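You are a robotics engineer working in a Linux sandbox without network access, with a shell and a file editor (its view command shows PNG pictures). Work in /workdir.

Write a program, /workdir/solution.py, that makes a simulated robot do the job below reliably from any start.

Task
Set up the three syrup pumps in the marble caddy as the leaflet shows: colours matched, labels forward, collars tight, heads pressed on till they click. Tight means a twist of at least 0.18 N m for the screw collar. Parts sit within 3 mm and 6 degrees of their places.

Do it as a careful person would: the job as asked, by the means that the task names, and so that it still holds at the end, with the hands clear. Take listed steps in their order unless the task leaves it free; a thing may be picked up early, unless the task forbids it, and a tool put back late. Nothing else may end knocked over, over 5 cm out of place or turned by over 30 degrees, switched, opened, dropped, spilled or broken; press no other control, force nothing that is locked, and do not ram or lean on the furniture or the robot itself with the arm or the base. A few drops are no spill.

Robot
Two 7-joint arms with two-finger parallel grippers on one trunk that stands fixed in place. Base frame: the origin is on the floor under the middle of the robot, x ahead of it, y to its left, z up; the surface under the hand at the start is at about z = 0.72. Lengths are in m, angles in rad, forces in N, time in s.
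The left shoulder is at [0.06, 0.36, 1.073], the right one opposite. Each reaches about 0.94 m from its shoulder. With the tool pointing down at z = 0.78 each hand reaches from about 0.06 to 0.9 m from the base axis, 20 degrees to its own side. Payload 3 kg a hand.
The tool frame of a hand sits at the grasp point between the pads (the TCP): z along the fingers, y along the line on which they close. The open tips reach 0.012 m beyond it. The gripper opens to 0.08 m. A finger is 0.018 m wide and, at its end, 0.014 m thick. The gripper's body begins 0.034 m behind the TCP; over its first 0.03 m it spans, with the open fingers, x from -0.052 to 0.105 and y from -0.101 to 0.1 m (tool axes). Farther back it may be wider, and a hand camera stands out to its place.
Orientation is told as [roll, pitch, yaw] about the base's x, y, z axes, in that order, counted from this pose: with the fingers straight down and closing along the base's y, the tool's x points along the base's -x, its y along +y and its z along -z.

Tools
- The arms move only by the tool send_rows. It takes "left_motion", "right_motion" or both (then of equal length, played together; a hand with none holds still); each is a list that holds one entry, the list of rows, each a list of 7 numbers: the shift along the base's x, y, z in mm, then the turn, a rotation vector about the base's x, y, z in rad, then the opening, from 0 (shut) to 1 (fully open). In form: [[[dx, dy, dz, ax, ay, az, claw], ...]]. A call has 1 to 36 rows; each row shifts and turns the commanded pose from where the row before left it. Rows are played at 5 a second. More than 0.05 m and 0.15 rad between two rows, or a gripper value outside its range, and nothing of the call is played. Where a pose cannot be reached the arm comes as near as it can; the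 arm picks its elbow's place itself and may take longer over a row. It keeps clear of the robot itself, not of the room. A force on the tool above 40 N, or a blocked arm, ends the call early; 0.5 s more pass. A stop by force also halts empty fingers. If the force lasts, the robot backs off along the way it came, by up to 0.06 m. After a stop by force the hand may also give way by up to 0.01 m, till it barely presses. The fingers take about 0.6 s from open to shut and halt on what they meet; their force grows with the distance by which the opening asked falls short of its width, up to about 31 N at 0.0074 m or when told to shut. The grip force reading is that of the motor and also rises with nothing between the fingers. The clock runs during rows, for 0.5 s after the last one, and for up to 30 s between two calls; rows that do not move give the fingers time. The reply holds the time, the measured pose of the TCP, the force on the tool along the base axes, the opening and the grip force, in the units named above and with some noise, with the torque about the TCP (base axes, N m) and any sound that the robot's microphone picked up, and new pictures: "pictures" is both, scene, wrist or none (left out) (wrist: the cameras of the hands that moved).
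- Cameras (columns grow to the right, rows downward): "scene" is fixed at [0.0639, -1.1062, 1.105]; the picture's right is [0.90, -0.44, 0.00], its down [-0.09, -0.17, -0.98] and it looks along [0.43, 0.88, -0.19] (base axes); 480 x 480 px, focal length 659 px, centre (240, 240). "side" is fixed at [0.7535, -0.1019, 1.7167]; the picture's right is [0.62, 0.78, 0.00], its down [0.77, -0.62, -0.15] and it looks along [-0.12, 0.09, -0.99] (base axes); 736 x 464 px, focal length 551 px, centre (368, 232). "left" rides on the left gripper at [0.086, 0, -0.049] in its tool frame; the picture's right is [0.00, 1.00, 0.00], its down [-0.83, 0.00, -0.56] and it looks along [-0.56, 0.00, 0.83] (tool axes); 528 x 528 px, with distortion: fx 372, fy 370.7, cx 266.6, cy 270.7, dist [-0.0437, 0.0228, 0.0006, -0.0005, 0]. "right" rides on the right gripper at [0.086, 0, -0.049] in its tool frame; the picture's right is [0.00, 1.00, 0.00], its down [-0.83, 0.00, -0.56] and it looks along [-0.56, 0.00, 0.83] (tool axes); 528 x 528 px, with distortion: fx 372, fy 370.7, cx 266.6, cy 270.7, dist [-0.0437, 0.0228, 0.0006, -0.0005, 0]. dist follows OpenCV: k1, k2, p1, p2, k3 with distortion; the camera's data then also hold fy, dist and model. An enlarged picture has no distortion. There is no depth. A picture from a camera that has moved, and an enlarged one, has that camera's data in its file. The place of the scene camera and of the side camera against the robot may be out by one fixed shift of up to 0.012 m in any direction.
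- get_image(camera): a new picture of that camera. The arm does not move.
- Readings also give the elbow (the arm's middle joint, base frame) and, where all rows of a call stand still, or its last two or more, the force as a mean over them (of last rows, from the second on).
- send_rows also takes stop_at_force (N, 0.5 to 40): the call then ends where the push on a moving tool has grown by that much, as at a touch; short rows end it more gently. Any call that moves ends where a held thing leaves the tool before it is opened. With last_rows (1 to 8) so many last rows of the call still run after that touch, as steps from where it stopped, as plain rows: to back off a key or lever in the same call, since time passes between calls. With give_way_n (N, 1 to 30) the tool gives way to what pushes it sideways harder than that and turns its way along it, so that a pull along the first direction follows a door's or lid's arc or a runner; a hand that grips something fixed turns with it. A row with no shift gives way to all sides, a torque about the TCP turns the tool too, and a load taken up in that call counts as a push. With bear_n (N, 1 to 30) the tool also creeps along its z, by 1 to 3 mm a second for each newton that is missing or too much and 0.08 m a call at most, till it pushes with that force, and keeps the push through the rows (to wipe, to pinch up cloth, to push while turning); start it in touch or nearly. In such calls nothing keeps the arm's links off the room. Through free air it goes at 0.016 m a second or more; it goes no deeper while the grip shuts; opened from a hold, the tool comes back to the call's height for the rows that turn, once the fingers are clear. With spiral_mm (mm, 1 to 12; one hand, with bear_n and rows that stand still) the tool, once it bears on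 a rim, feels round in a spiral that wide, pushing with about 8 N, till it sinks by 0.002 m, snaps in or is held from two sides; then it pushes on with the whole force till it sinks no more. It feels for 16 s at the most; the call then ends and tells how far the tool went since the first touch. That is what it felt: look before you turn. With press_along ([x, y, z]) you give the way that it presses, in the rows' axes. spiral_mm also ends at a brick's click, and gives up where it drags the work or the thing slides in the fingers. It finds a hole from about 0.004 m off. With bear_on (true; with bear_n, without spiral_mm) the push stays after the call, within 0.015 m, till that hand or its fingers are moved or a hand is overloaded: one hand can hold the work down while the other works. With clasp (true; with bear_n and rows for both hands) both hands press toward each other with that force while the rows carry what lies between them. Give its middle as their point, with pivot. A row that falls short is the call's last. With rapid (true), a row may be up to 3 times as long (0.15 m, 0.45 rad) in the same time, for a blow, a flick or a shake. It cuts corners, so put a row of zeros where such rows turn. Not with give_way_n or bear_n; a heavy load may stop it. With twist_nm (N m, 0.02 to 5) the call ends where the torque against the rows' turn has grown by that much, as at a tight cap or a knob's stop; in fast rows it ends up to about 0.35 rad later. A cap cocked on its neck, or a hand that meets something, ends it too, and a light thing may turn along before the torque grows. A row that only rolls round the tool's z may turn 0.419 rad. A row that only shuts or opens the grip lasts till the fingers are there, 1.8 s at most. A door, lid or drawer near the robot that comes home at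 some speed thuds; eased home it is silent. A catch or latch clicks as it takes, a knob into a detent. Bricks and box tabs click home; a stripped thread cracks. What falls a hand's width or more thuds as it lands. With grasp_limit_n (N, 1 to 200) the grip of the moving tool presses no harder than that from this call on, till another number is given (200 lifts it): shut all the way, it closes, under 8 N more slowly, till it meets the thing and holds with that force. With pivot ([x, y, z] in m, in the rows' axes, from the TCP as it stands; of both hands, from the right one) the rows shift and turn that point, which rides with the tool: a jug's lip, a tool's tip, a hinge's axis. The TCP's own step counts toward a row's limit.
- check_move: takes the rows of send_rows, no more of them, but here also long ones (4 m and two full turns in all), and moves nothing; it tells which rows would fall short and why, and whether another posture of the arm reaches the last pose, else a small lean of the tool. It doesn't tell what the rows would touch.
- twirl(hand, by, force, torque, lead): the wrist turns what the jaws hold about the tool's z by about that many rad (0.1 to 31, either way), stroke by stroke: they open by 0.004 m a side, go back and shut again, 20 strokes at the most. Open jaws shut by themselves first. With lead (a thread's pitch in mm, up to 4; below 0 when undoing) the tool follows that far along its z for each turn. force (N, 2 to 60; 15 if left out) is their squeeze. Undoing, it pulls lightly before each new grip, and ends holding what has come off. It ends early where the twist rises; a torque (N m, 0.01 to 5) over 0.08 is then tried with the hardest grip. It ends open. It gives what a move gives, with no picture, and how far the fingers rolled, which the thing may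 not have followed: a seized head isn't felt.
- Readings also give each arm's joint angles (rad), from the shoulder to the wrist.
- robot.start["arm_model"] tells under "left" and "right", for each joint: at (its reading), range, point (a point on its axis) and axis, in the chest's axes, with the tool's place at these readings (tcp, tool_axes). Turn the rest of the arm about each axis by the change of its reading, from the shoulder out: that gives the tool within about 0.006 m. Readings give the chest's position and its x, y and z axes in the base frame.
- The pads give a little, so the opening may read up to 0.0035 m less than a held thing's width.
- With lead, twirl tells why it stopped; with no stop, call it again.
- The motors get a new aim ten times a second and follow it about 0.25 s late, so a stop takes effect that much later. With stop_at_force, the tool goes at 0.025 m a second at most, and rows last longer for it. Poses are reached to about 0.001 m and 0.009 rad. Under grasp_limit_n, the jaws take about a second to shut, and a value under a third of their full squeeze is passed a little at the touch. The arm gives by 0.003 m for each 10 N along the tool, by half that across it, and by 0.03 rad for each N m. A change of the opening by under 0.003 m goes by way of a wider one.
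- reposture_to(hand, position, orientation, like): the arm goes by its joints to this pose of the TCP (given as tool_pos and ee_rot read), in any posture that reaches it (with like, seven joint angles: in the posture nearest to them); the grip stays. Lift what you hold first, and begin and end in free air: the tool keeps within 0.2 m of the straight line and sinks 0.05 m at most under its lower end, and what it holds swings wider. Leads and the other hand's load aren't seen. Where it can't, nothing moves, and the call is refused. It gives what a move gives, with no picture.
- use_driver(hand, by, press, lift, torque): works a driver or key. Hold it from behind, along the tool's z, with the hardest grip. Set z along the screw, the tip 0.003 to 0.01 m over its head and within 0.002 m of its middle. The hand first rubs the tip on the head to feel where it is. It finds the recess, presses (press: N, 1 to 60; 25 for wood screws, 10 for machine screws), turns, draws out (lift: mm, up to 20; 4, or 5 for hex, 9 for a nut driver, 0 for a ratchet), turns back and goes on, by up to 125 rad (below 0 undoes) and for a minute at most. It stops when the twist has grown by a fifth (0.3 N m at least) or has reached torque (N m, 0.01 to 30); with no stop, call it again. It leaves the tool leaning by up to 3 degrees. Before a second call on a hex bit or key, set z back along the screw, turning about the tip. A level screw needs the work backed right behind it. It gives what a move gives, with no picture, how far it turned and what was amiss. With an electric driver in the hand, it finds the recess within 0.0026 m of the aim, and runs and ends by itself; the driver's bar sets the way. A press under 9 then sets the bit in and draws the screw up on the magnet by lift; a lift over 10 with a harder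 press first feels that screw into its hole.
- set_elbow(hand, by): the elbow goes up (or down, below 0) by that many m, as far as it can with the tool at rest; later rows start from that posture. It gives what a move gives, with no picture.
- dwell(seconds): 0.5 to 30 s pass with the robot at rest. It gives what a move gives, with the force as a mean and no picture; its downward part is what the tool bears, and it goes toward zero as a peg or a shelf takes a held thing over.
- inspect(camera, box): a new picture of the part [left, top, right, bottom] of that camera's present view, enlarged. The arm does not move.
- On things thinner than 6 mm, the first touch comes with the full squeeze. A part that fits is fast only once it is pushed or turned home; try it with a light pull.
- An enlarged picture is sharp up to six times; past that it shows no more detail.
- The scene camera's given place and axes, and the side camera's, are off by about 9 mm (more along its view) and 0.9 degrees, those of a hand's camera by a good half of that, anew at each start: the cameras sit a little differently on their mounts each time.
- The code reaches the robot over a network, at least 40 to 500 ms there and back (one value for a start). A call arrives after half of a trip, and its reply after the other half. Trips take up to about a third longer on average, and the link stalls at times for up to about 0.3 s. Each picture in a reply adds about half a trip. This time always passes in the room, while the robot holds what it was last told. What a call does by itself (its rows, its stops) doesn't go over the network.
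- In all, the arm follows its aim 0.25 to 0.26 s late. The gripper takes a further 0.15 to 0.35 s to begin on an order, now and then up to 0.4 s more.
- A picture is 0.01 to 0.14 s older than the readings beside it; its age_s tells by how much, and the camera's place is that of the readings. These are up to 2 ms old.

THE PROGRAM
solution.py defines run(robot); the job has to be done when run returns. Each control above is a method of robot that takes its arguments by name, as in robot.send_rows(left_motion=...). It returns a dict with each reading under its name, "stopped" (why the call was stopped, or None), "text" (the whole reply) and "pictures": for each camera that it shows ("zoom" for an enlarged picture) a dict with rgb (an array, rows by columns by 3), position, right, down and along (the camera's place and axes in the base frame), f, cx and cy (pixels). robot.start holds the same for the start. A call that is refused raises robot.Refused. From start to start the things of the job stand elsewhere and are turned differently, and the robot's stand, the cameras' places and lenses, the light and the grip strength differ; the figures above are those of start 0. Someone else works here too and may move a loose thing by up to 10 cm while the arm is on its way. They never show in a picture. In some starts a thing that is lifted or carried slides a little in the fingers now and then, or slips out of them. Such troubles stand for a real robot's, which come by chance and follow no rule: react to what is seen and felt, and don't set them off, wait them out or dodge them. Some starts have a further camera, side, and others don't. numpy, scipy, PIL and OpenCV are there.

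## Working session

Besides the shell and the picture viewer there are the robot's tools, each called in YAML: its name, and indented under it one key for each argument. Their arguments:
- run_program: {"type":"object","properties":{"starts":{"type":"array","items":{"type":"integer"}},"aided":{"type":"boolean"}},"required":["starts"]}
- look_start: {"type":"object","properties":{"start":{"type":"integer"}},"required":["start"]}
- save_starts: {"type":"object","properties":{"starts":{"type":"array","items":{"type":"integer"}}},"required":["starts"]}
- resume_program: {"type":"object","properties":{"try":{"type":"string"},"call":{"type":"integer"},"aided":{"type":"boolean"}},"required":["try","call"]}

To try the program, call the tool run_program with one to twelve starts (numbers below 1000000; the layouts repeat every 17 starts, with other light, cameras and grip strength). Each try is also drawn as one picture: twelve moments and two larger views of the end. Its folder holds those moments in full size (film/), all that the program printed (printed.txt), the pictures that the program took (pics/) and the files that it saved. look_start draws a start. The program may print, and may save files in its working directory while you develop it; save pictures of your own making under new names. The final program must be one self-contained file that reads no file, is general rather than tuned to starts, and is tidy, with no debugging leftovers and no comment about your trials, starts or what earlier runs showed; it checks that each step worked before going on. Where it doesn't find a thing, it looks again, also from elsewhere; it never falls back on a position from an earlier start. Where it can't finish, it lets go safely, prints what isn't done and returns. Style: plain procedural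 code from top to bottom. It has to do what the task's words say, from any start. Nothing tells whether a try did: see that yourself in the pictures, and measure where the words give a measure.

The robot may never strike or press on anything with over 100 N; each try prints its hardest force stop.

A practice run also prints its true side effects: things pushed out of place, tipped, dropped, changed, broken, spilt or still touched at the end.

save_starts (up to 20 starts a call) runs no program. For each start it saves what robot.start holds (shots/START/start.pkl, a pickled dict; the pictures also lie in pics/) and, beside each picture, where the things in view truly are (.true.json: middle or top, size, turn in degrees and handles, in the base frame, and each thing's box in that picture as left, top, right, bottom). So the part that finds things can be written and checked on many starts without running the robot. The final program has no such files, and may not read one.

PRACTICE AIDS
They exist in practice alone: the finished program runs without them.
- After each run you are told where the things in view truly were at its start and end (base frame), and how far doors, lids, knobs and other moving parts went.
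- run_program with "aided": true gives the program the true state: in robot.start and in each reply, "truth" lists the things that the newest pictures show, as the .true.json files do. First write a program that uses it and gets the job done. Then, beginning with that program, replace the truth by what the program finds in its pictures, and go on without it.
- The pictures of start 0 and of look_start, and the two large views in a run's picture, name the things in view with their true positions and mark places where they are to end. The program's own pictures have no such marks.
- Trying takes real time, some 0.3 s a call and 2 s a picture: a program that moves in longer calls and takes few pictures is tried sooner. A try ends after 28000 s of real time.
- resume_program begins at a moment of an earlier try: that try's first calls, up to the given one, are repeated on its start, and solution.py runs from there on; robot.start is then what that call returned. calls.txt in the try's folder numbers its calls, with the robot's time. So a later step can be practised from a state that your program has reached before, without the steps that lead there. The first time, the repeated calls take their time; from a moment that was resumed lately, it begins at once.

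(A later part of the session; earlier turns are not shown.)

```bash
cd /workdir; grep -v '  travel' runs/018_start0/out.txt | cut -c1-200
```

```text
 146   47   find caddy [1.385 0.957 0.937]
 146   47   shades [-1.247  0.946  0.985  0.683  0.792 -0.001]
 146   47   find bottle [1.304 1.196 1.174 0.396 0.343 0.334 0.306 0.291 0.272 0.262]
 146   47   find pump [1.114 1.099 1.06  0.522 0.441 0.298 0.262]
 146   47   find collar [1.448 1.388 1.34  0.831 0.72  0.705 0.529 0.499]
 146   47   find ring [1.283 1.221 1.121 0.935 0.601 0.418]
 146   47   find head [1.199 1.156 1.147 0.534 0.439]
 146   47   shades [1.809 0.084 1.638 0.362 0.238 0.94 ]
 146   47   label [ 0.433 -0.097 -0.001 -0.072]
 146   47   label [ 1.006  0.1   -0.005 -0.006]
 146   47   label [-0.006  0.694  0.172 -0.003]
 146   47   shades [-0.041  0.156 -0.123  0.697 -0.697  1.582]
 146   47 stock table 0.7202 [0, 1, 2] 
   a caddy [655.059 -54.873 720.232] -90 
   the vanilla bottle [503.955 113.063 720.232] 60 
   the caramel bottle [753.707  22.133 720.232] 0 
   the chocolate bottle [669.686 137.832 720.232] 91 
   a pump [579.629 202.644 728.232] 0 
   a pump [644.78  202.814 728.232] 0 
   a pump [709.468 202.958 728.232] 0 
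   a collar [ 696.92  -317.756  720.232] 0 
   a collar [522.963   2.056 720.232] 0 
   a collar [ 561.961 -241.013  720.232] 0 
   the vanilla ring [ 774.687 -146.493  720.232] 0 
   the caramel ring [540.344 -68.056 720.232] 0 
   the chocolate ring [ 467.822 -108.052  720.232] 0 
   a head [ 447.728 -274.524  720.232] 96 
   a head [ 588.319 -318.534  720.232] 15 
   a head [ 670.166 -218.23   720.232] 18
 146   47 transfer the vanilla bottle [0.504 0.113 0.72 ] {'cost': 0.09, 'hand': 'right', 'pitch': 0.0, 'grip': 'bottle', 'pick_yaw': 3.49, 'place_yaw': None, 'pocket': 2}
 207   53   confirm the vanilla bottle 1.03 1.03 [0.504 0.114 0.72 ] shift [0.337 0.756 0.   ] 0.1 #0
 211   54   confirm the vanilla bottle 1.11 1.00 [0.504 0.114 0.72 ] shift [-0.062  0.023  0.   ] -0.4 #1
 217   58   down False [-0.029 -0.343 -0.132]
 219   59   shut 0.0247 31.1
 230   62   hold 0.80 0.86 [ 2.355  0.445  0.001 -0.123  0.048] [ 4.126  0.208 -0.235 -0.868  1.041] 0.0247 #2
 230   62   confirm a caddy 1.18 1.18 [ 0.655 -0.055  0.72 ] shift [0.051 0.218 0.   ] -0.2 #3
 233   63   hold 0.79 0.82 [-0.034 -0.325 -0.     0.001  0.249] [ 2.119 -0.601 -0.732 -0.855  1.015] 0.0247 #4
 233   63   confirm a caddy 1.21 1.05 [ 0.655 -0.055  0.72 ] shift [ 0.109 -0.312  0.   ] -0.0 #5
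 249   75   insert (0, 0) True left -0.2 [-0.331  0.124] [0.3, 1.2, -3.0] [-0.02, -0.03, -0.01]
 254   77   confirm the vanilla bottle 0.88 0.88 [ 0.655 -0.14   0.73 ] shift [-0.001  0.068  0.   ] 1.9 #6
 254   77   placed [-0.332  0.192] 1.9 True
 254   77 transfer the caramel bottle [0.754 0.022 0.72 ] {'cost': 0.55, 'hand': 'left', 'pitch': -0.1, 'grip': 'bottle', 'pick_yaw': 5.85, 'place_yaw': None, 'pocket': 1}
 281   81   confirm the caramel bottle 1.06 1.06 [0.754 0.022 0.72 ] shift [-0.099 -0.566  0.   ] -2.3 #7
 285   82   confirm the caramel bottle 1.10 0.95 [0.754 0.022 0.72 ] shift [ 0.233 -0.048  0.   ] -0.2 #8
 291   86   down False [ 1.159  0.381 -0.332]
 294   88   shut 0.025 31.1
 303   91   hold 0.90 0.92 [ 0.187  0.26  -0.005  0.313  0.443] [ 0.033  0.209 -0.338  0.651  0.463] 0.025 #9
 303   91   confirm a caddy 1.21 1.21 [ 0.655 -0.055  0.72 ] shift [-0.546 -0.381  0.   ] 0.2 #10
 306   92   hold 0.93 0.96 [-0.369 -0.132  0.002 -0.092 -0.416] [-0.243 -0.239 -0.455  0.13  -0.44 ] 0.025 #11
 306   92   confirm a caddy 1.38 1.18 [ 0.655 -0.055  0.72 ] shift [-0.129  0.029  0.   ] -0.0 #12
 312   96   insert (0, 0) True left 20.9 [ 0.235 -0.338] [-0.2, 0.0, -3.3] [0.02, -0.02, -0.01]
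 313   97   hold 0.99 0.99 [-0.1    0.373  0.     0.153 -0.278] [-0.146  0.392 -0.287  0.415 -0.131] 0.025 #13
 313   97   confirm a caddy 1.31 1.13 [ 0.655 -0.055  0.72 ] shift [0.061 0.091 0.   ] -0.0 #14
 328  108   insert (0, 0) True left 0.0 [0.337 0.202] [0.8, -0.3, -2.3] [-0.04, -0.16, -0.05]
 333  110   confirm the caramel bottle 1.04 1.04 [ 0.654 -0.055  0.73 ] shift [-0.565 -0.386  0.   ] 0.2 #15
 333  110   placed [-0.228 -0.184] 0.2 True
 333  110 transfer the chocolate bottle [0.67  0.138 0.72 ] {'cost': 1.37, 'hand': 'left', 'pitch': 0.0, 'grip': 'bottle', 'pick_yaw': 1.4, 'place_yaw': None, 'pocket': 0}
 346  113   confirm the chocolate bottle 1.02 1.02 [0.669 0.138 0.72 ] shift [-0.507  0.295  0.   ] 0.9 #16
 350  114   confirm the chocolate bottle 1.11 1.02 [0.669 0.138 0.72 ] shift [-0.058  0.153  0.   ] 0.2 #17
 357  119   down False [-0.321  0.12  -1.132]
 359  120   shut 0.0242 31.4
 376  125   hold 0.84 0.87 [ 0.556 -0.297  0.001  0.229  0.278] [ 1.604 -0.089 -0.886  0.292 -0.099] 0.0241 #18
 376  125   confirm a caddy 1.17 1.17 [ 0.655 -0.055  0.72 ] shift [ 0.017 -0.212  0.   ] -0.0 #19
 379  126   hold 0.80 0.90 [-0.234  0.228 -0.001  0.056  0.204] [-0.233  0.387 -1.013  0.707 -0.152] 0.0241 #20
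 379  126   confirm a caddy 1.35 1.12 [ 0.655 -0.056  0.72 ] shift [ 0.076 -0.204  0.   ] -0.0 #21
 396  139   insert (0, 0) True left 0.2 [ 0.332 -0.676] [0.1, -0.2, -2.0] [0.02, -0.04, -0.02]
 401  141   confirm the chocolate bottle 1.06 1.06 [0.655 0.029 0.73 ] shift [-0.266  0.048  0.   ] 0.2 #22
 401  141   placed [ 0.066 -0.628] 0.1 True
 401  141 transfer the chocolate ring [ 0.468 -0.108  0.72 ] {'cost': 0.0, 'hand': 'right', 'pitch': 0.0, 'grip': 'ring', 'pick_yaw': 1.31, 'place_yaw': 1.4, 'pocket': 0}
 431  145   confirm the chocolate ring 1.15 1.15 [ 0.468 -0.107  0.72 ] shift [-0.285  0.575  0.   ] 0.0 #23
 436  146   confirm the chocolate ring 1.07 0.89 [ 0.467 -0.107  0.72 ] shift [-0.255  0.192  0.   ] 0.0 #24
 439  148   down True [ 0.318 -0.914 -0.832]
 445  152   shut 0.0376 31.2
 453  155   hold 0.98 1.04 [0.139 0.021 0.001 0.185 0.   ] [ 1.646 -0.225 -1.006  0.054  0.   ] 0.0376 #25
 453  155   confirm the chocolate bottle 1.01 1.01 [0.655 0.03  0.73 ] shift [0.221 1.427 0.   ] 0.2 #26
 456  156   hold 1.00 1.10 [ 0.487  0.079 -0.     0.228  0.   ] [ 0.785  0.025 -0.351  0.484 -0.   ] 0.0376 #27
 456  156   confirm the chocolate bottle 1.03 0.87 [0.655 0.03  0.73 ] shift [-0.006 -0.042  0.   ] 0.2 #28
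 473  169   insert (0, 0) True left -0.2 [ 0.187 -0.063] [-0.9, 0.2, 0.3] [0.05, 0.01, -0.01]
 478  171   confirm the chocolate ring 0.71 0.71 [0.655 0.03  0.83 ] shift [-0.355  0.003  0.   ] 0.0 #29
 478  171   placed [-0.167 -0.06 ] 95.0 True
 478  171 transfer the caramel ring [ 0.54  -0.068  0.72 ] {'cost': 0.52, 'hand': 'left', 'pitch': 0.0, 'grip': 'ring', 'pick_yaw': 5.59, 'place_yaw': 4.89, 'pocket': 1}
 510  175   confirm the caramel ring 1.18 1.18 [ 0.54  -0.068  0.72 ] shift [-0.644 -0.115  0.   ] 0.0 #30
 514  176   confirm the caramel ring 1.18 1.10 [ 0.54  -0.068  0.72 ] shift [ 0.333 -0.01   0.   ] 0.0 #31
 519  179   down True [-0.533 -0.719 -1.332]
 524  182   shut 0.0369 31.4
 531  185   hold 1.10 1.19 [ 0.464 -0.39  -0.001  0.114 -0.   ] [ 1.691 -0.29  -0.937  0.048 -0.   ] 0.0369 #32
 531  185   confirm the caramel bottle 0.89 0.89 [ 0.654 -0.055  0.73 ] shift [ 0.015 -0.014  0.   ] 1.6 #33
 534  186   hold 1.14 1.26 [-0.683 -0.145 -0.004  0.252 -0.   ] [ 1.917  0.069 -1.797 -0.532  0.   ] 0.0369 #34
 534  186   confirm the caramel bottle 0.92 0.80 [ 0.654 -0.055  0.73 ] shift [0.066 0.136 0.   ] -0.1 #35
 550  198   insert (0, 0) True left 0.4 [ 0.386 -0.057] [-1.3, 1.2, -0.2] [0.03, -0.01, 0.03]
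 555  200   confirm the caramel ring 0.86 0.86 [ 0.655 -0.056  0.83 ] shift [ 0.564 -0.757  0.   ] 0.0 #36
 555  200   placed [ 0.949 -0.814] 49.7 True
 555  200 transfer the vanilla ring [ 0.775 -0.146  0.72 ] {'cost': 0.72, 'hand': 'right', 'pitch': 0.0, 'grip': 'ring', 'pick_yaw': 0.61, 'place_yaw': 1.13, 'pocket': 2}
 585  204   confirm the vanilla ring 1.22 1.22 [ 0.775 -0.146  0.72 ] shift [0.163 0.26  0.   ] 0.0 #37
 590  205   confirm the vanilla ring 1.24 1.11 [ 0.775 -0.146  0.72 ] shift [0.168 0.172 0.   ] 0.0 #38
 594  208   down True [-0.218 -0.54  -1.432]
 596  209   shut 0.0366 30.9
 603  212   hold 1.14 1.21 [ 0.667  0.025 -0.004  0.273  0.   ] [ 0.939  0.051 -0.303  0.758  0.   ] 0.0366 #39
 603  212   confirm the vanilla bottle 0.93 0.93 [ 0.655 -0.14   0.73 ] shift [-0.254 -0.152  0.   ] -1.9 #40
 606  213   hold 1.14 1.20 [-0.026  0.232 -0.006  0.215 -0.   ] [ 0.466  0.241 -0.414  0.445 -0.   ] 0.0366 #41
 606  213   confirm the vanilla bottle 0.99 0.86 [ 0.655 -0.14   0.73 ] shift [0.063 0.269 0.   ] 1.2 #42
 625  227   insert (0, 0) True left 0.1 [ 0.713 -0.217] [0.1, 0.7, -0.3] [-0.01, 0.0, 0.02]
 630  229   confirm the vanilla ring 0.90 0.90 [ 0.655 -0.14   0.83 ] shift [-0.38  -0.248  0.   ] 0.0 #43
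 630  229   placed [ 0.334 -0.466] 120.1 True
 630  229 transfer a pump [0.709 0.203 0.728] {'cost': 1.3, 'hand': 'left', 'pitch': -0.1, 'grip': 'pump', 'pick_yaw': 5.59, 'place_yaw': 5.41, 'pocket': 2}
 656  233   confirm a pump 1.06 1.06 [0.709 0.203 0.728] shift [-0.072  0.155  0.   ] 0.0 #44
 660  234   confirm a pump 0.98 0.80 [0.71  0.203 0.728] shift [0.143 0.192 0.   ] 0.0 #45
 668  239   down False [ 0.46  -0.205  0.368]
 669  240   shut 0.0124 30.9
 681  243   hold 0.81 0.78 [ 0.581 -0.445  0.    -0.034 -0.   ] [-8.17  -0.331  5.248  1.959 -0.   ] 0.0124 #46
 681  243   confirm the vanilla bottle 0.67 0.67 [ 0.654 -0.141  0.73 ] shift [-0.826 -1.806  0.   ] -0.1 #47
 684  244   hold 0.82 0.84 [-0.269  0.379  0.001  0.19   0.   ] [-2.897  0.586  0.599  1.011 -0.   ] 0.0124 #48
 684  244   confirm the vanilla bottle 0.80 0.68 [ 0.654 -0.142  0.73 ] shift [ 0.261 -0.068  0.   ] 0.2 #49
 717  267   insert (0, 0) True left 0.1 [ 0.291 -0.229] [-0.7, 0.1, -0.6] [0.0, 0.0, -0.01]
 723  269   confirm the vanilla pump 0.93 0.93 [ 0.654 -0.141  0.746] shift [-0.778  0.293  0.   ] 0.0 #50
 723  269   placed [-0.486  0.065] 79.9 True
 723  269 transfer a pump [0.645 0.203 0.728] {'cost': 0.51, 'hand': 'left', 'pitch': 0.0, 'grip': 'pump', 'pick_yaw': 5.59, 'place_yaw': 4.89, 'pocket': 1}
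 731  271   confirm a pump 1.06 1.06 [0.644 0.203 0.728] shift [-0.573  0.285  0.   ] 0.0 #51
 735  272   confirm a pump 1.10 1.04 [0.644 0.203 0.728] shift [-0.132  0.225  0.   ] 0.0 #52
 743  278   down False [-0.476 -0.824 -1.332]
 747  280   shut 0.0128 30.7
 758  283   hold 0.72 0.83 [ 1.145  0.009 -0.    -0.065 -0.   ] [ 0.361  0.091  2.196 -0.836 -0.   ] 0.0127 #53
 758  283   confirm the caramel bottle 0.59 0.59 [ 0.654 -0.058  0.73 ] shift [-0.36  -2.421  0.   ] -0.8 #54
 761  284   hold 0.70 0.75 [ 0.087 -0.01  -0.     0.021 -0.   ] [-2.876  0.095  1.252  0.746 -0.   ] 0.0127 #55
 761  284   confirm the caramel bottle 0.71 0.59 [ 0.654 -0.055  0.73 ] shift [0.033 2.642 0.   ] 0.5 #56
 792  306   insert (0, 0) True left 0.3 [-0.737 -0.234] [-0.6, -0.7, 0.6] [0.01, 0.0, 0.01]
 798  308   confirm the caramel pump 0.84 0.84 [ 0.653 -0.055  0.746] shift [-0.166  0.074  0.   ] 0.0 #57
 798  308   placed [-0.903 -0.161] 50.1 True
 798  308 transfer a pump [0.58  0.203 0.728] {'cost': 0.51, 'hand': 'left', 'pitch': 0.0, 'grip': 'pump', 'pick_yaw': 5.67, 'place_yaw': 4.97, 'pocket': 0}
 804  310   confirm a pump 1.05 1.05 [0.579 0.203 0.728] shift [-0.301  0.362  0.   ] 0.0 #58
 808  311   confirm a pump 1.07 1.02 [0.579 0.204 0.728] shift [-0.084  0.51   0.   ] 0.0 #59
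 815  316   down False [-0.343  0.484 -0.132]
 817  317   shut 0.0132 31.3
 828  320   hold 0.64 0.76 [ 0.755 -0.307 -0.     0.003  0.   ] [-2.471 -0.21   0.358  1.447  0.   ] 0.0132 #60
 828  320   confirm the chocolate bottle 0.75 0.75 [0.654 0.029 0.73 ] shift [-0.524 -0.899  0.   ] 0.1 #61
 831  321   hold 0.66 0.62 [ 0.151 -0.049 -0.     0.001 -0.   ] [-3.882  0.031  0.892  2.515  0.   ] 0.0132 #62
 831  321   confirm the chocolate bottle 0.91 0.78 [0.654 0.029 0.73 ] shift [ 0.011 -0.083  0.   ] -0.4 #63
 861  342   insert (0, 0) True left 0.4 [-0.116 -0.702] [0.0, 0.6, 1.8] [0.02, -0.01, 0.01]
 866  344   confirm the chocolate pump 0.85 0.85 [0.655 0.028 0.746] shift [ 0.745 -0.376  0.   ] 0.0 #64
 866  344   placed [ 0.629 -1.078] 50.1 True
 866  344 transfer a collar [ 0.562 -0.241  0.72 ] {'cost': 0.0, 'hand': 'right', 'pitch': 0.0, 'grip': 'collar', 'pick_yaw': 1.05, 'place_yaw': 1.13, 'pocket': 2}
 897  348   confirm a collar 1.25 1.25 [ 0.562 -0.241  0.72 ] shift [-0.267  0.211  0.   ] 0.0 #65
 901  349   confirm a collar 1.24 1.18 [ 0.561 -0.241  0.72 ] shift [-0.334 -0.435  0.   ] 0.0 #66
 906  352   down False [-0.16   0.437 -0.332]
 908  353   shut 0.0339 30.9
 915  356   hold 0.98 1.26 [-0.098  0.062  0.     0.048  0.   ] [ 3.232 -0.123 -1.475 -1.395 -0.   ] 0.0339 #67
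 915  356   confirm the vanilla pump 0.85 0.85 [ 0.654 -0.142  0.746] shift [ 0.789 -0.161  0.   ] 0.0 #68
 918  357   hold 1.17 1.18 [-0.143  0.316  0.001 -0.023  0.   ] [-0.182  0.28   0.036 -0.162 -0.   ] 0.0339 #69
 918  357   confirm the vanilla pump 0.88 0.82 [ 0.654 -0.142  0.746] shift [-0.204 -0.096  0.   ] 0.0 #70
 939  373   insert (0, 0) True left 9.4 [ 0.082 -0.115] [-0.6, 0.1, 0.9] [-0.02, 0.02, 0.01]
 956  374   spiral None
 956  374   insert (0, 0) True left 6.2 [-1.177  0.919] [1.1, 1.0, 7.8] [0.08, -0.14, -0.02]
 974  375   spiral None
 974  375   insert (0, 0) True left 5.7 [-0.371 -0.373] [1.9, 2.7, 8.9] [0.13, -0.07, 0.03]
 991  376   spiral None
 992  377   hold 0.66 0.92 [ 0.141 -0.207  0.    -0.002  0.   ] [ 0.612 -0.354  0.105 -2.805  0.   ] 0.0339 #71
 992  377   confirm the vanilla pump 0.80 0.01 [ 0.654 -0.141  0.746] shift [0.31  0.565 0.   ] 0.0 #72
 992  377 TROUBLE the vanilla pump isn't where it was
1006  381   hold 1.27 1.24 [ 0.326  0.434 -0.     0.013  0.   ] [0.024 0.444 0.275 0.015 0.   ] 0.0339 #73
1011  384   set down [-0.427 -0.065 -1.164]
1017  386   confirm a collar 1.22 1.22 [ 0.56  -0.244  0.72 ] shift [-1.254 -2.333  0.   ] 0.0 #74
1159  431   find caddy [0.906 0.63  0.602]
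1159  431   stack the chocolate pump 0.94
1159  431   stack the caramel pump 0.95
1159  431   stack the vanilla pump 0.89
1159  431   find collar [1.448 1.439 1.337 0.536 0.526 0.502 0.472 0.421 0.355 0.333]
1159  431   find head [1.194 1.188 1.149 0.544 0.462 0.398]
1159  431   shades []
1159  431   shades []
1159  431 stock table 0.7202 [0, 1, 2] 
   a caddy [655.453 -54.55  720.232] -90 
   the vanilla bottle [ 654.026 -141.532  730.232] -89 
   the caramel bottle [654.13  -55.069 730.232] -89 
   the chocolate bottle [654.368  29.132 730.232] -90 
   the chocolate pump [654.997  28.054 746.232] -40 
   the caramel pump [653.227 -55.23  746.232] -40 
   the vanilla pump [ 654.124 -141.725  746.232] -10 
   the vanilla ring [ 654.923 -140.124  830.232] 30 
   the caramel ring [655.407 -56.104 830.232] -40 
   the chocolate ring [654.714  30.054 830.232] 5 
   a collar [522.979   2.008 720.232] 0 
   a collar [ 697.032 -317.75   720.232] 0 
   a collar [ 560.432 -243.893  720.232] 0 
   a head [ 670.223 -218.178  720.232] 17 
   a head [ 447.452 -274.528  720.232] 95 
   a head [ 588.178 -318.971  720.232] 14
1159  431 transfer a collar [ 0.56  -0.244  0.72 ] {'cost': 0.0, 'hand': 'right', 'pitch': 0.0, 'grip': 'collar', 'pick_yaw': 1.05, 'place_yaw': 1.13, 'pocket': 2}
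1218  436   confirm a collar 1.21 1.21 [ 0.56  -0.244  0.72 ] shift [-0.658  0.322  0.   ] 0.0 #75
< truncated lines 190-195 >
...538  0.1    0.006 -0.098  0.   ] [ 0.148  0.082  0.229 -0.073  0.   ] 0.0339 #79
1238  445   confirm the vanilla pump 0.85 0.84 [ 0.654 -0.142  0.746] shift [-0.016  0.166  0.   ] 0.0 #80
1258  460   insert (0, 0) True left 9.9 [-0.208 -0.295] [0.2, -1.0, -0.4] [0.01, 0.0, 0.03]
1275  461   spiral None
1275  461   insert (0, 0) True left 9.9 [ 2.834 -1.36 ] [-0.8, 0.5, 7.0] [0.06, -0.02, 0.06]
1292  462   spiral None
1292  462   insert (0, 0) True left 10.2 [ 3.479 -3.728] [1.4, 2.5, 8.8] [0.1, -0.04, 0.01]
1310  463   spiral None
1312  464   hold 0.86 0.91 [ 0.028 -0.103  0.026 -0.386 -0.   ] [-0.026 -0.075  0.293 -0.925 -0.   ] 0.0339 #81
1312  464   confirm the vanilla pump 0.82 0.20 [ 0.654 -0.141  0.746] shift [0.249 0.53  0.   ] 0.0 #82
1312  464 TROUBLE the vanilla pump isn't where it was
1326  468   hold 1.28 1.26 [-0.086  0.03   0.007 -0.101 -0.   ] [-0.257 -0.013  0.17  -0.148  0.   ] 0.0339 #83
1330  471   set down [ 0.568  0.099 -1.465]
1336  473   confirm a collar 1.23 1.23 [ 0.559 -0.246  0.72 ] shift [-1.506 -2.203  0.   ] 0.0 #84
1479  518   find caddy [0.911 0.625 0.603]
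1479  518   stack the chocolate pump 0.94
1479  518   stack the caramel pump 0.92
1479  518   stack the vanilla pump 0.87
1479  518   find collar [1.448 1.445 1.341 0.515 0.504 0.497 0.475 0.416 0.41  0.389]
1479  518   find head [1.191 1.19  1.156 0.536 0.437 0.4  ]
1479  518   shades []
1479  518   shades []
1479  518 stock table 0.7202 [0, 1, 2] 
   a caddy [655.343 -54.894 720.232] -90 
   the vanilla bottle [ 654.026 -141.532  730.232] -89 
   the caramel bottle [654.13  -55.069 730.232] -89 
   the chocolate bottle [654.368  29.132 730.232] -90 
   the chocolate pump [654.997  28.054 746.232] -40 
   the caramel pump [653.227 -55.23  746.232] -40 
   the vanilla pump [ 653.64  -141.588  746.232] -10 
   the vanilla ring [ 654.923 -140.124  830.232] 30 
   the caramel ring [655.407 -56.104 830.232] -40 
   the chocolate ring [654.714  30.054 830.232] 5 
   a collar [522.523   2.027 720.232] 0 
   a collar [ 697.006 -317.893  720.232] 0 
   a collar [ 559.898 -246.027  720.232] 0 
   a head [ 670.056 -218.259  720.232] 17 
   a head [ 447.286 -274.352  720.232] 96 
   a head [ 588.355 -318.538  720.232] 15
1479  518 transfer a collar [ 0.56  -0.246  0.72 ] {'cost': 0.0, 'hand': 'right', 'pitch': 0.0, 'grip': 'collar', 'pick_yaw': 1.13, 'place_yaw': 1.13, 'pocket': 2}
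1538  523   confirm a collar 1.29 1.29 [ 0.559 -0.246  0.72 ] shift [-0.993  0.377  0.   ] 0.0 #85
1542  524   confirm a collar 1.25 1.24 [ 0.559 -0.246  0.72 ] shift [-0.223 -0.745  0.   ] 0.0 #86
1548  528   down False [ 0.518  0.894 -0.132]
1551  530   shut 0.034 31.5
1559  533   hold 1.00 1.25 [-0.154  0.401 -0.    -0.013 -0.   ] [ 3.083  0.229 -1.462 -1.511  0.   ] 0.034 #87
1559  533   confirm the vanilla pump 0.85 0.85 [ 0.654 -0.142  0.746] shift [ 0.745 -0.228  0.   ] 0.0 #88
1562  534   hold 1.18 1.19 [-0.155 -0.215 -0.     0.001 -0.   ] [ 0.19  -0.199 -0.233 -0.078  0.   ] 0.034 #89
1562  534   confirm the vanilla pump 0.89 0.80 [ 0.654 -0.142  0.746] shift [-0.037  0.185  0.   ] 0.0 #90
1577  546   insert (0, 0) True left 9.1 [1.109 0.388] [0.3, 0.4, -0.5] [0.03, -0.01, -0.01]
1586  547     reply: stopped in row 3 (right hand): it sank and bears again, or is held from two sides; the commanded pose is now the measured one None
1586  547   spiral stopped in row 3 (right hand): it sank and bears again, or is held from two sides; the commanded pose is now the measured one
1586  547   insert (0, 0) True left -1.5 [-0.455  3.116] [1.2, 1.2, 0.4] [-0.02, 0.03, -0.02]
1592  549   confirm the vanilla collar 0.90 0.90 [ 0.654 -0.14   0.851] shift [ 0.489 -1.236  0.   ] 0.0 #91
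1592  549   placed [0.034 1.88 ] 89.6 False
1592  549  tighten right 0.0 2.6752603405912105 0.4663323129985826
1599  551   confirm the vanilla collar 0.87 0.87 [ 0.654 -0.139  0.851] shift [0.063 0.818 0.   ] 0.0 #92
1612  558   shut 0.0338 31.0
1616  559   stroke 2.21 None [ 0.054 -0.166 17.568] [0.7, -0.8, 3.3] [0.02, 0.01, 0.02]
1626  563   shut 0.0343 30.7
1630  564   stroke 4.43 None [-0.173 -0.183 16.525] [-1.5, -3.0, 3.0] [-0.11, -0.04, 0.06]
1639  567   shut 0.0339 31.1
1643  568   stroke 6.63 None [ 0.413 -0.592 15.381] [0.7, -0.9, 2.4] [0.03, -0.03, -0.04]
1653  572   shut 0.0341 30.8
1658  573   stroke 8.84 None [ 0.807 -0.396 16.934] [0.9, 0.0, 5.3] [-0.07, 0.06, 0.05]
1666  576   shut 0.0341 30.9
1671  577   stroke 11.06 None [-0.297 -0.798 16.99 ] [2.9, 2.1, 4.8] [0.05, -0.07, 0.01]
1685  584   shut 0.0345 30.9
1689  585   stroke 12.84 stopped in row 17 (right hand): the torque grew by the amount asked; the commanded pose is now the measured one [ 0.352  0.501 16.549] [0.0, 0.7, -0.5] [0.03, 0.0, 0.03]
1698  589   shut 0.034 30.8
1699  590   stroke 12.91 stopped in row 4 (right hand): the torque grew by the amount asked; the commanded pose is now the measured one [ 0.076 -0.149 19.7  ] [-0.3, 0.1, 1.4] [0.03, -0.02, 0.01]
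1705  592   tight 0.98 [-0.454  0.764 -1.458] left -1.1
1705  592   confirm the vanilla collar 0.95 0.95 [ 0.655 -0.139  0.844] shift [0.005 0.396 0.   ] 0.0 #93
1705  592 transfer a collar [ 0.697 -0.318  0.72 ] {'cost': 0.06, 'hand': 'right', 'pitch': 0.0, 'grip': 'collar', 'pick_yaw': 5.24, 'place_yaw': 1.05, 'pocket': 1}
1725  596   confirm a collar 1.35 1.35 [ 0.697 -0.318  0.72 ] shift [0.261 0.035 0.   ] 0.0 #94
1729  597   confirm a collar 1.22 1.11 [ 0.697 -0.317  0.72 ] shift [-0.236  0.873  0.   ] 0.0 #95
1733  600   down False [-0.731 -0.115  0.368]
1736  601   shut 0.034 30.9
1747  604   hold 1.06 1.30 [ 1.069  0.263  0.    -0.081  0.   ] [ 3.954  0.125 -1.213 -1.466  0.   ] 0.034 #96
1747  604   confirm the caramel pump 0.94 0.94 [ 0.654 -0.053  0.746] shift [0.819 2.111 0.   ] 0.0 #97
1750  605   hold 1.19 1.20 [-0.365 -0.288 -0.007  0.106 -0.   ] [ 0.309 -0.333 -0.376 -0.046  0.   ] 0.034 #98
1750  605   confirm the caramel pump 1.01 0.98 [ 0.654 -0.053  0.746] shift [0.042 0.119 0.   ] 0.0 #99
1768  619   insert (0, 0) True left 6.4 [-0.297 -1.057] [-0.2, 0.8, 0.0] [0.02, 0.03, 0.0]
1775  620     reply: stopped in row 3 (right hand): it sank and bears again, or is held from two sides; the commanded pose is now the measured one None
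1775  620   spiral stopped in row 3 (right hand): it sank and bears again, or is held from two sides; the commanded pose is now the measured one
1775  620   insert (0, 0) True left -1.6 [1.228 1.374] [-0.3, -0.6, 0.8] [0.02, -0.05, 0.02]
1780  622   confirm the caramel collar 0.92 0.92 [ 0.654 -0.054  0.851] shift [-1.275 -2.618  0.   ] 0.0 #100
1780  622   placed [-0.047 -1.245] -149.7 False
1780  622  tighten right 0.0 2.5879938779914937 0.553598775598299
1788  624   confirm the caramel collar 0.79 0.79 [ 0.655 -0.054  0.851] shift [ 0.524 -0.123  0.   ] 0.0 #101
1799  630   shut 0.0341 30.8
1803  631   stroke 2.03 None [-0.166 -1.032 17.068] [-0.4, -0.8, 4.0] [-0.01, 0.0, 0.02]
1814  636   shut 0.0342 31.2
1819  637   stroke 4.06 None [-0.183 -0.016 17.239] [0.7, -0.4, 0.4] [-0.05, -0.08, 0.03]
1827  640   shut 0.0338 31.0
1832  641   stroke 6.10 None [ 0.509 -0.008 16.807] [1.3, -0.7, 2.4] [-0.03, 0.0, -0.03]
1839  644   shut 0.0341 31.3
1844  645   stroke 8.14 None [ 0.054  0.096 16.48 ] [0.7, 1.5, 3.3] [0.08, -0.02, -0.03]
1851  648   shut 0.0341 31.1
1855  649   stroke 10.17 None [ 0.327  0.248 15.853] [1.6, -0.3, 3.0] [-0.14, -0.1, 0.04]
1864  653   shut 0.0342 30.8
1869  654   stroke 12.20 None [-0.536 -0.276 16.225] [0.3, -0.1, 0.3] [0.0, -0.01, 0.02]
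1884  661   shut 0.0338 30.9
1886  662   stroke 12.80 stopped in row 7 (right hand): the torque grew by the amount asked; the commanded pose is now the measured one [-0.368  1.262 17.593] [-0.8, -0.4, 0.2] [-0.01, 0.05, 0.01]
1893  666   shut 0.0338 30.8
1895  667   stroke 12.88 stopped in row 5 (right hand): the torque grew by the amount asked; the commanded pose is now the measured one [-1.484  0.031 18.378] [0.0, 2.0, 0.4] [0.08, 0.05, 0.02]
1901  669   tight 0.91 [ 0.076  1.08  -3.103] left -2.8
1901  669   confirm the caramel collar 0.88 0.88 [ 0.655 -0.055  0.844] shift [ 1.214 -0.305  0.   ] 0.0 #102
1901  669 transfer a collar [0.523 0.002 0.72 ] {'cost': 0.52, 'hand': 'left', 'pitch': 0.0, 'grip': 'collar', 'pick_yaw': 5.5, 'place_yaw': 4.97, 'pocket': 0}
1931  673   confirm a collar 1.39 1.39 [0.522 0.002 0.72 ] shift [-0.235 -0.329  0.   ] 0.0 #103
1935  674   confirm a collar 1.35 1.25 [0.522 0.002 0.72 ] shift [-0.432  0.44   0.   ] 0.0 #104
1940  677   down False [-0.055 -0.439  0.168]
1941  678   shut 0.034 31.4
1949  681   hold 0.92 1.13 [-0.593 -0.201  0.     0.007  0.   ] [ 3.355 -0.054 -1.825 -1.89   0.   ] 0.034 #105
1949  681   confirm the chocolate pump 0.81 0.81 [0.655 0.028 0.746] shift [-0.298 -0.031  0.   ] 0.0 #106
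1952  682   hold 1.24 1.22 [ 0.353  0.12   0.001 -0.019  0.   ] [-0.034 -0.008  0.374  0.016 -0.   ] 0.034 #107
1952  682   confirm the chocolate pump 0.93 0.87 [0.655 0.028 0.746] shift [-0.167  0.369  0.   ] 0.0 #108
1971  697   insert (0, 0) True left 6.1 [ 0.288 -0.16 ] [0.8, 0.7, 1.6] [0.05, 0.03, -0.01]
1976  698     reply: stopped in row 3 (left hand): it sank and bears again, or is held from two sides; the commanded pose is now the measured one None
1976  698   spiral stopped in row 3 (left hand): it sank and bears again, or is held from two sides; the commanded pose is now the measured one
1976  698   insert (0, 0) True left -2.3 [ 0.381 -2.447] [0.2, -0.2, 1.4] [0.03, 0.01, 0.01]
1981  700   confirm the chocolate collar 1.03 1.03 [0.654 0.029 0.851] shift [-0.992  2.826  0.   ] 0.0 #109
1981  700   placed [-0.611  0.379] 60.1 False
1981  700  tighten left 0.0 -0.5535987755982992 -2.5879938779914937
1986  702   confirm the chocolate collar 0.94 0.94 [0.653 0.029 0.851] shift [-0.509  0.461  0.   ] 0.0 #110
1996  707   shut 0.0341 31.0
2000  708   stroke 2.05 None [-0.312  0.168 16.668] [2.8, -1.1, 2.3] [-0.01, -0.08, -0.02]
2009  712   shut 0.0342 31.4
2014  713   stroke 4.09 None [ 0.844 -0.416 17.645] [0.5, 2.2, 3.1] [0.12, 0.06, 0.05]
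2023  717   shut 0.0338 31.6
2028  718   stroke 6.12 None [ 0.322  0.392 17.72 ] [0.1, 0.6, 3.5] [-0.07, 0.03, 0.05]
2037  722   shut 0.0336 31.2
2041  723   stroke 8.16 None [-0.939 -0.804 17.292] [0.5, 2.9, -0.1] [0.23, -0.01, -0.02]
2055  730   shut 0.0341 30.9
2059  731   stroke 10.18 None [ 0.33   0.798 16.763] [1.4, 1.4, 2.2] [0.01, 0.1, -0.02]
2070  736   shut 0.0338 30.3
2074  737   stroke 12.22 None [ 0.865  0.799 16.93 ] [0.8, 0.1, 0.8] [-0.01, 0.0, 0.0]
2083  741   shut 0.0342 30.9
2086  742   stroke 12.78 stopped in row 7 (left hand): the torque grew by the amount asked; the commanded pose is now the measured one [ 0.533  0.6   17.705] [0.4, 0.5, -0.6] [0.0, -0.09, -0.03]
2092  746   shut 0.0337 31.0
2094  747   stroke 12.86 stopped in row 5 (left hand): the torque grew by the amount asked; the commanded pose is now the measured one [ 0.466  0.1   17.672] [0.1, -0.2, -1.0] [-0.03, -0.01, -0.02]
2100  749   tight 1.08 [ 0.602 -0.825 -1.342] left -1.0
2100  749   confirm the chocolate collar 1.05 1.05 [0.654 0.03  0.844] shift [-0.057 -0.394  0.   ] 0.0 #111
2100  749 transfer a head [ 0.447 -0.274  0.72 ] {'cost': 0.08, 'hand': 'right', 'pitch': 0.0, 'grip': 'head', 'pick_yaw': 0.0, 'place_yaw': None, 'pocket': 1}
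2129  753   confirm a head 1.20 1.20 [ 0.447 -0.274  0.72 ] shift [-0.105  0.355  0.   ] -1.2 #112
2133  754   confirm a head 1.29 1.18 [ 0.448 -0.274  0.72 ] shift [0.432 0.326 0.   ] -0.3 #113
2138  757   down False [ 0.187 -0.729 -0.432]
2140  758   shut 0.0248 31.0
2154  762   hold 0.99 1.01 [-1.152  0.113 -0.001  0.296  0.977] [-1.46   0.046  0.229  0.483  1.752] 0.0248 #114
2154  762   confirm the caramel collar 0.90 0.90 [ 0.655 -0.055  0.844] shift [ 0.006 -0.167  0.   ] 0.0 #115
2157  763   hold 1.01 1.04 [ 0.235 -0.263  0.002  0.15   0.48 ] [-0.08  -0.358  0.294  0.097  0.923] 0.0248 #116
2157  763   confirm the caramel collar 1.01 1.00 [ 0.655 -0.055  0.844] shift [ 0.031 -0.004  0.   ] 0.0 #117
2172  775   insert (0, 0) True left -0.2 [-0.269  0.106] [0.6, 0.4, 0.4] [0.03, -0.01, -0.02]
2175  776     reply: None snap
2175  776   press 17 snap left -0.1 [-2.8, -1.3, 16.1]
2176  777   eased left -0.0 [-1.0, 0.1, 2.6]
2182  779   confirm the caramel head 1.24 1.24 [ 0.655 -0.054  0.878] shift [-0.061  0.12   0.   ] -1.8 #118
2182  779   placed [0.174 0.467] -1.8 True
2182  779 transfer a head [ 0.588 -0.319  0.72 ] {'cost': 0.12, 'hand': 'right', 'pitch': 0.0, 'grip': 'head', 'pick_yaw': 5.15, 'place_yaw': None, 'pocket': 0}
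2202  782   confirm a head 1.19 1.19 [ 0.589 -0.318  0.72 ] shift [0.156 0.115 0.   ] -0.5 #119
2206  783   confirm a head 1.19 1.14 [ 0.588 -0.319  0.72 ] shift [-0.537 -0.425  0.   ] 0.7 #120
2211  787   down False [0.426 0.248 0.068]
2213  788   shut 0.0246 30.9
2231  792   hold 1.17 1.14 [ 0.095 -0.09  -0.     0.117 -0.609] [-0.249 -0.01   0.112  0.453 -0.853] 0.0246 #121
2231  792   confirm the chocolate collar 1.00 1.00 [0.655 0.03  0.844] shift [0.695 0.288 0.   ] 0.0 #122
2234  793   hold 1.14 1.13 [-0.124  0.329 -0.001  0.141 -0.247] [-0.523  0.337  0.16   0.397 -0.257] 0.0246 #123
2234  793   confirm the chocolate collar 1.09 1.08 [0.655 0.03  0.844] shift [ 0.098 -0.199  0.   ] 0.0 #124
2243  800   insert (0, 0) True left -0.7 [0.124 0.098] [-0.3, -0.4, 0.5] [-0.03, 0.01, -0.01]
2245  801     reply: None snap
2245  801   press 17 snap left -0.4 [-2.0, -2.2, 17.2]
2247  802   eased left -0.4 [-1.4, 0.4, 3.4]
2252  804   confirm the chocolate head 1.26 1.26 [0.656 0.03  0.878] shift [ 0.279 -0.195  0.   ] -1.5 #125
2252  804   placed [0.794 0.244] -1.5 True
2252  804 transfer a head [ 0.67  -0.218  0.72 ] {'cost': 2.4, 'hand': 'right', 'pitch': -0.2, 'grip': 'head', 'pick_yaw': 1.66, 'place_yaw': None, 'pocket': 2}
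2265  806   confirm a head 1.09 1.09 [ 0.67  -0.219  0.72 ] shift [-0.209 -0.308  0.   ] 1.3 #126
2269  807   confirm a head 1.13 1.05 [ 0.67  -0.219  0.72 ] shift [-0.041 -0.05   0.   ] -0.0 #127
2274  810   down False [ 0.694  0.417 -0.532]
2277  812   shut 0.0248 31.3
2288  815   hold 0.83 0.89 [-0.096  0.591  0.001 -0.058 -0.445] [ 0.725  0.675 -0.395  0.1   -2.759] 0.0248 #128
2288  815   confirm the vanilla collar 1.03 1.03 [ 0.656 -0.14   0.844] shift [ 0.562 -0.25   0.   ] 0.0 #129
2291  816   hold 0.92 0.99 [-0.212 -0.131  0.    -0.047 -0.1  ] [-0.105  0.196  0.623 -2.444 -1.287] 0.0248 #130
2291  816   confirm the vanilla collar 1.05 0.99 [ 0.656 -0.14   0.844] shift [ 0.179 -0.07   0.   ] 0.0 #131
2304  826   insert (0, 0) True left -0.1 [ 1.315 -0.609] [-0.9, 1.3, 0.3] [0.01, 0.03, -0.01]
2306  827     reply: None snap
2306  827   press 17 snap left 0.2 [-2.8, 0.8, 17.4]
2308  828   eased left 0.2 [-0.6, 1.5, 2.5]
2313  830   confirm the vanilla head 1.17 1.17 [ 0.656 -0.139  0.878] shift [-1.518  1.294  0.   ] -0.3 #132
2313  830   placed [-0.074  0.622] -0.4 True
2321  832 END real 2221 s 15 done
```

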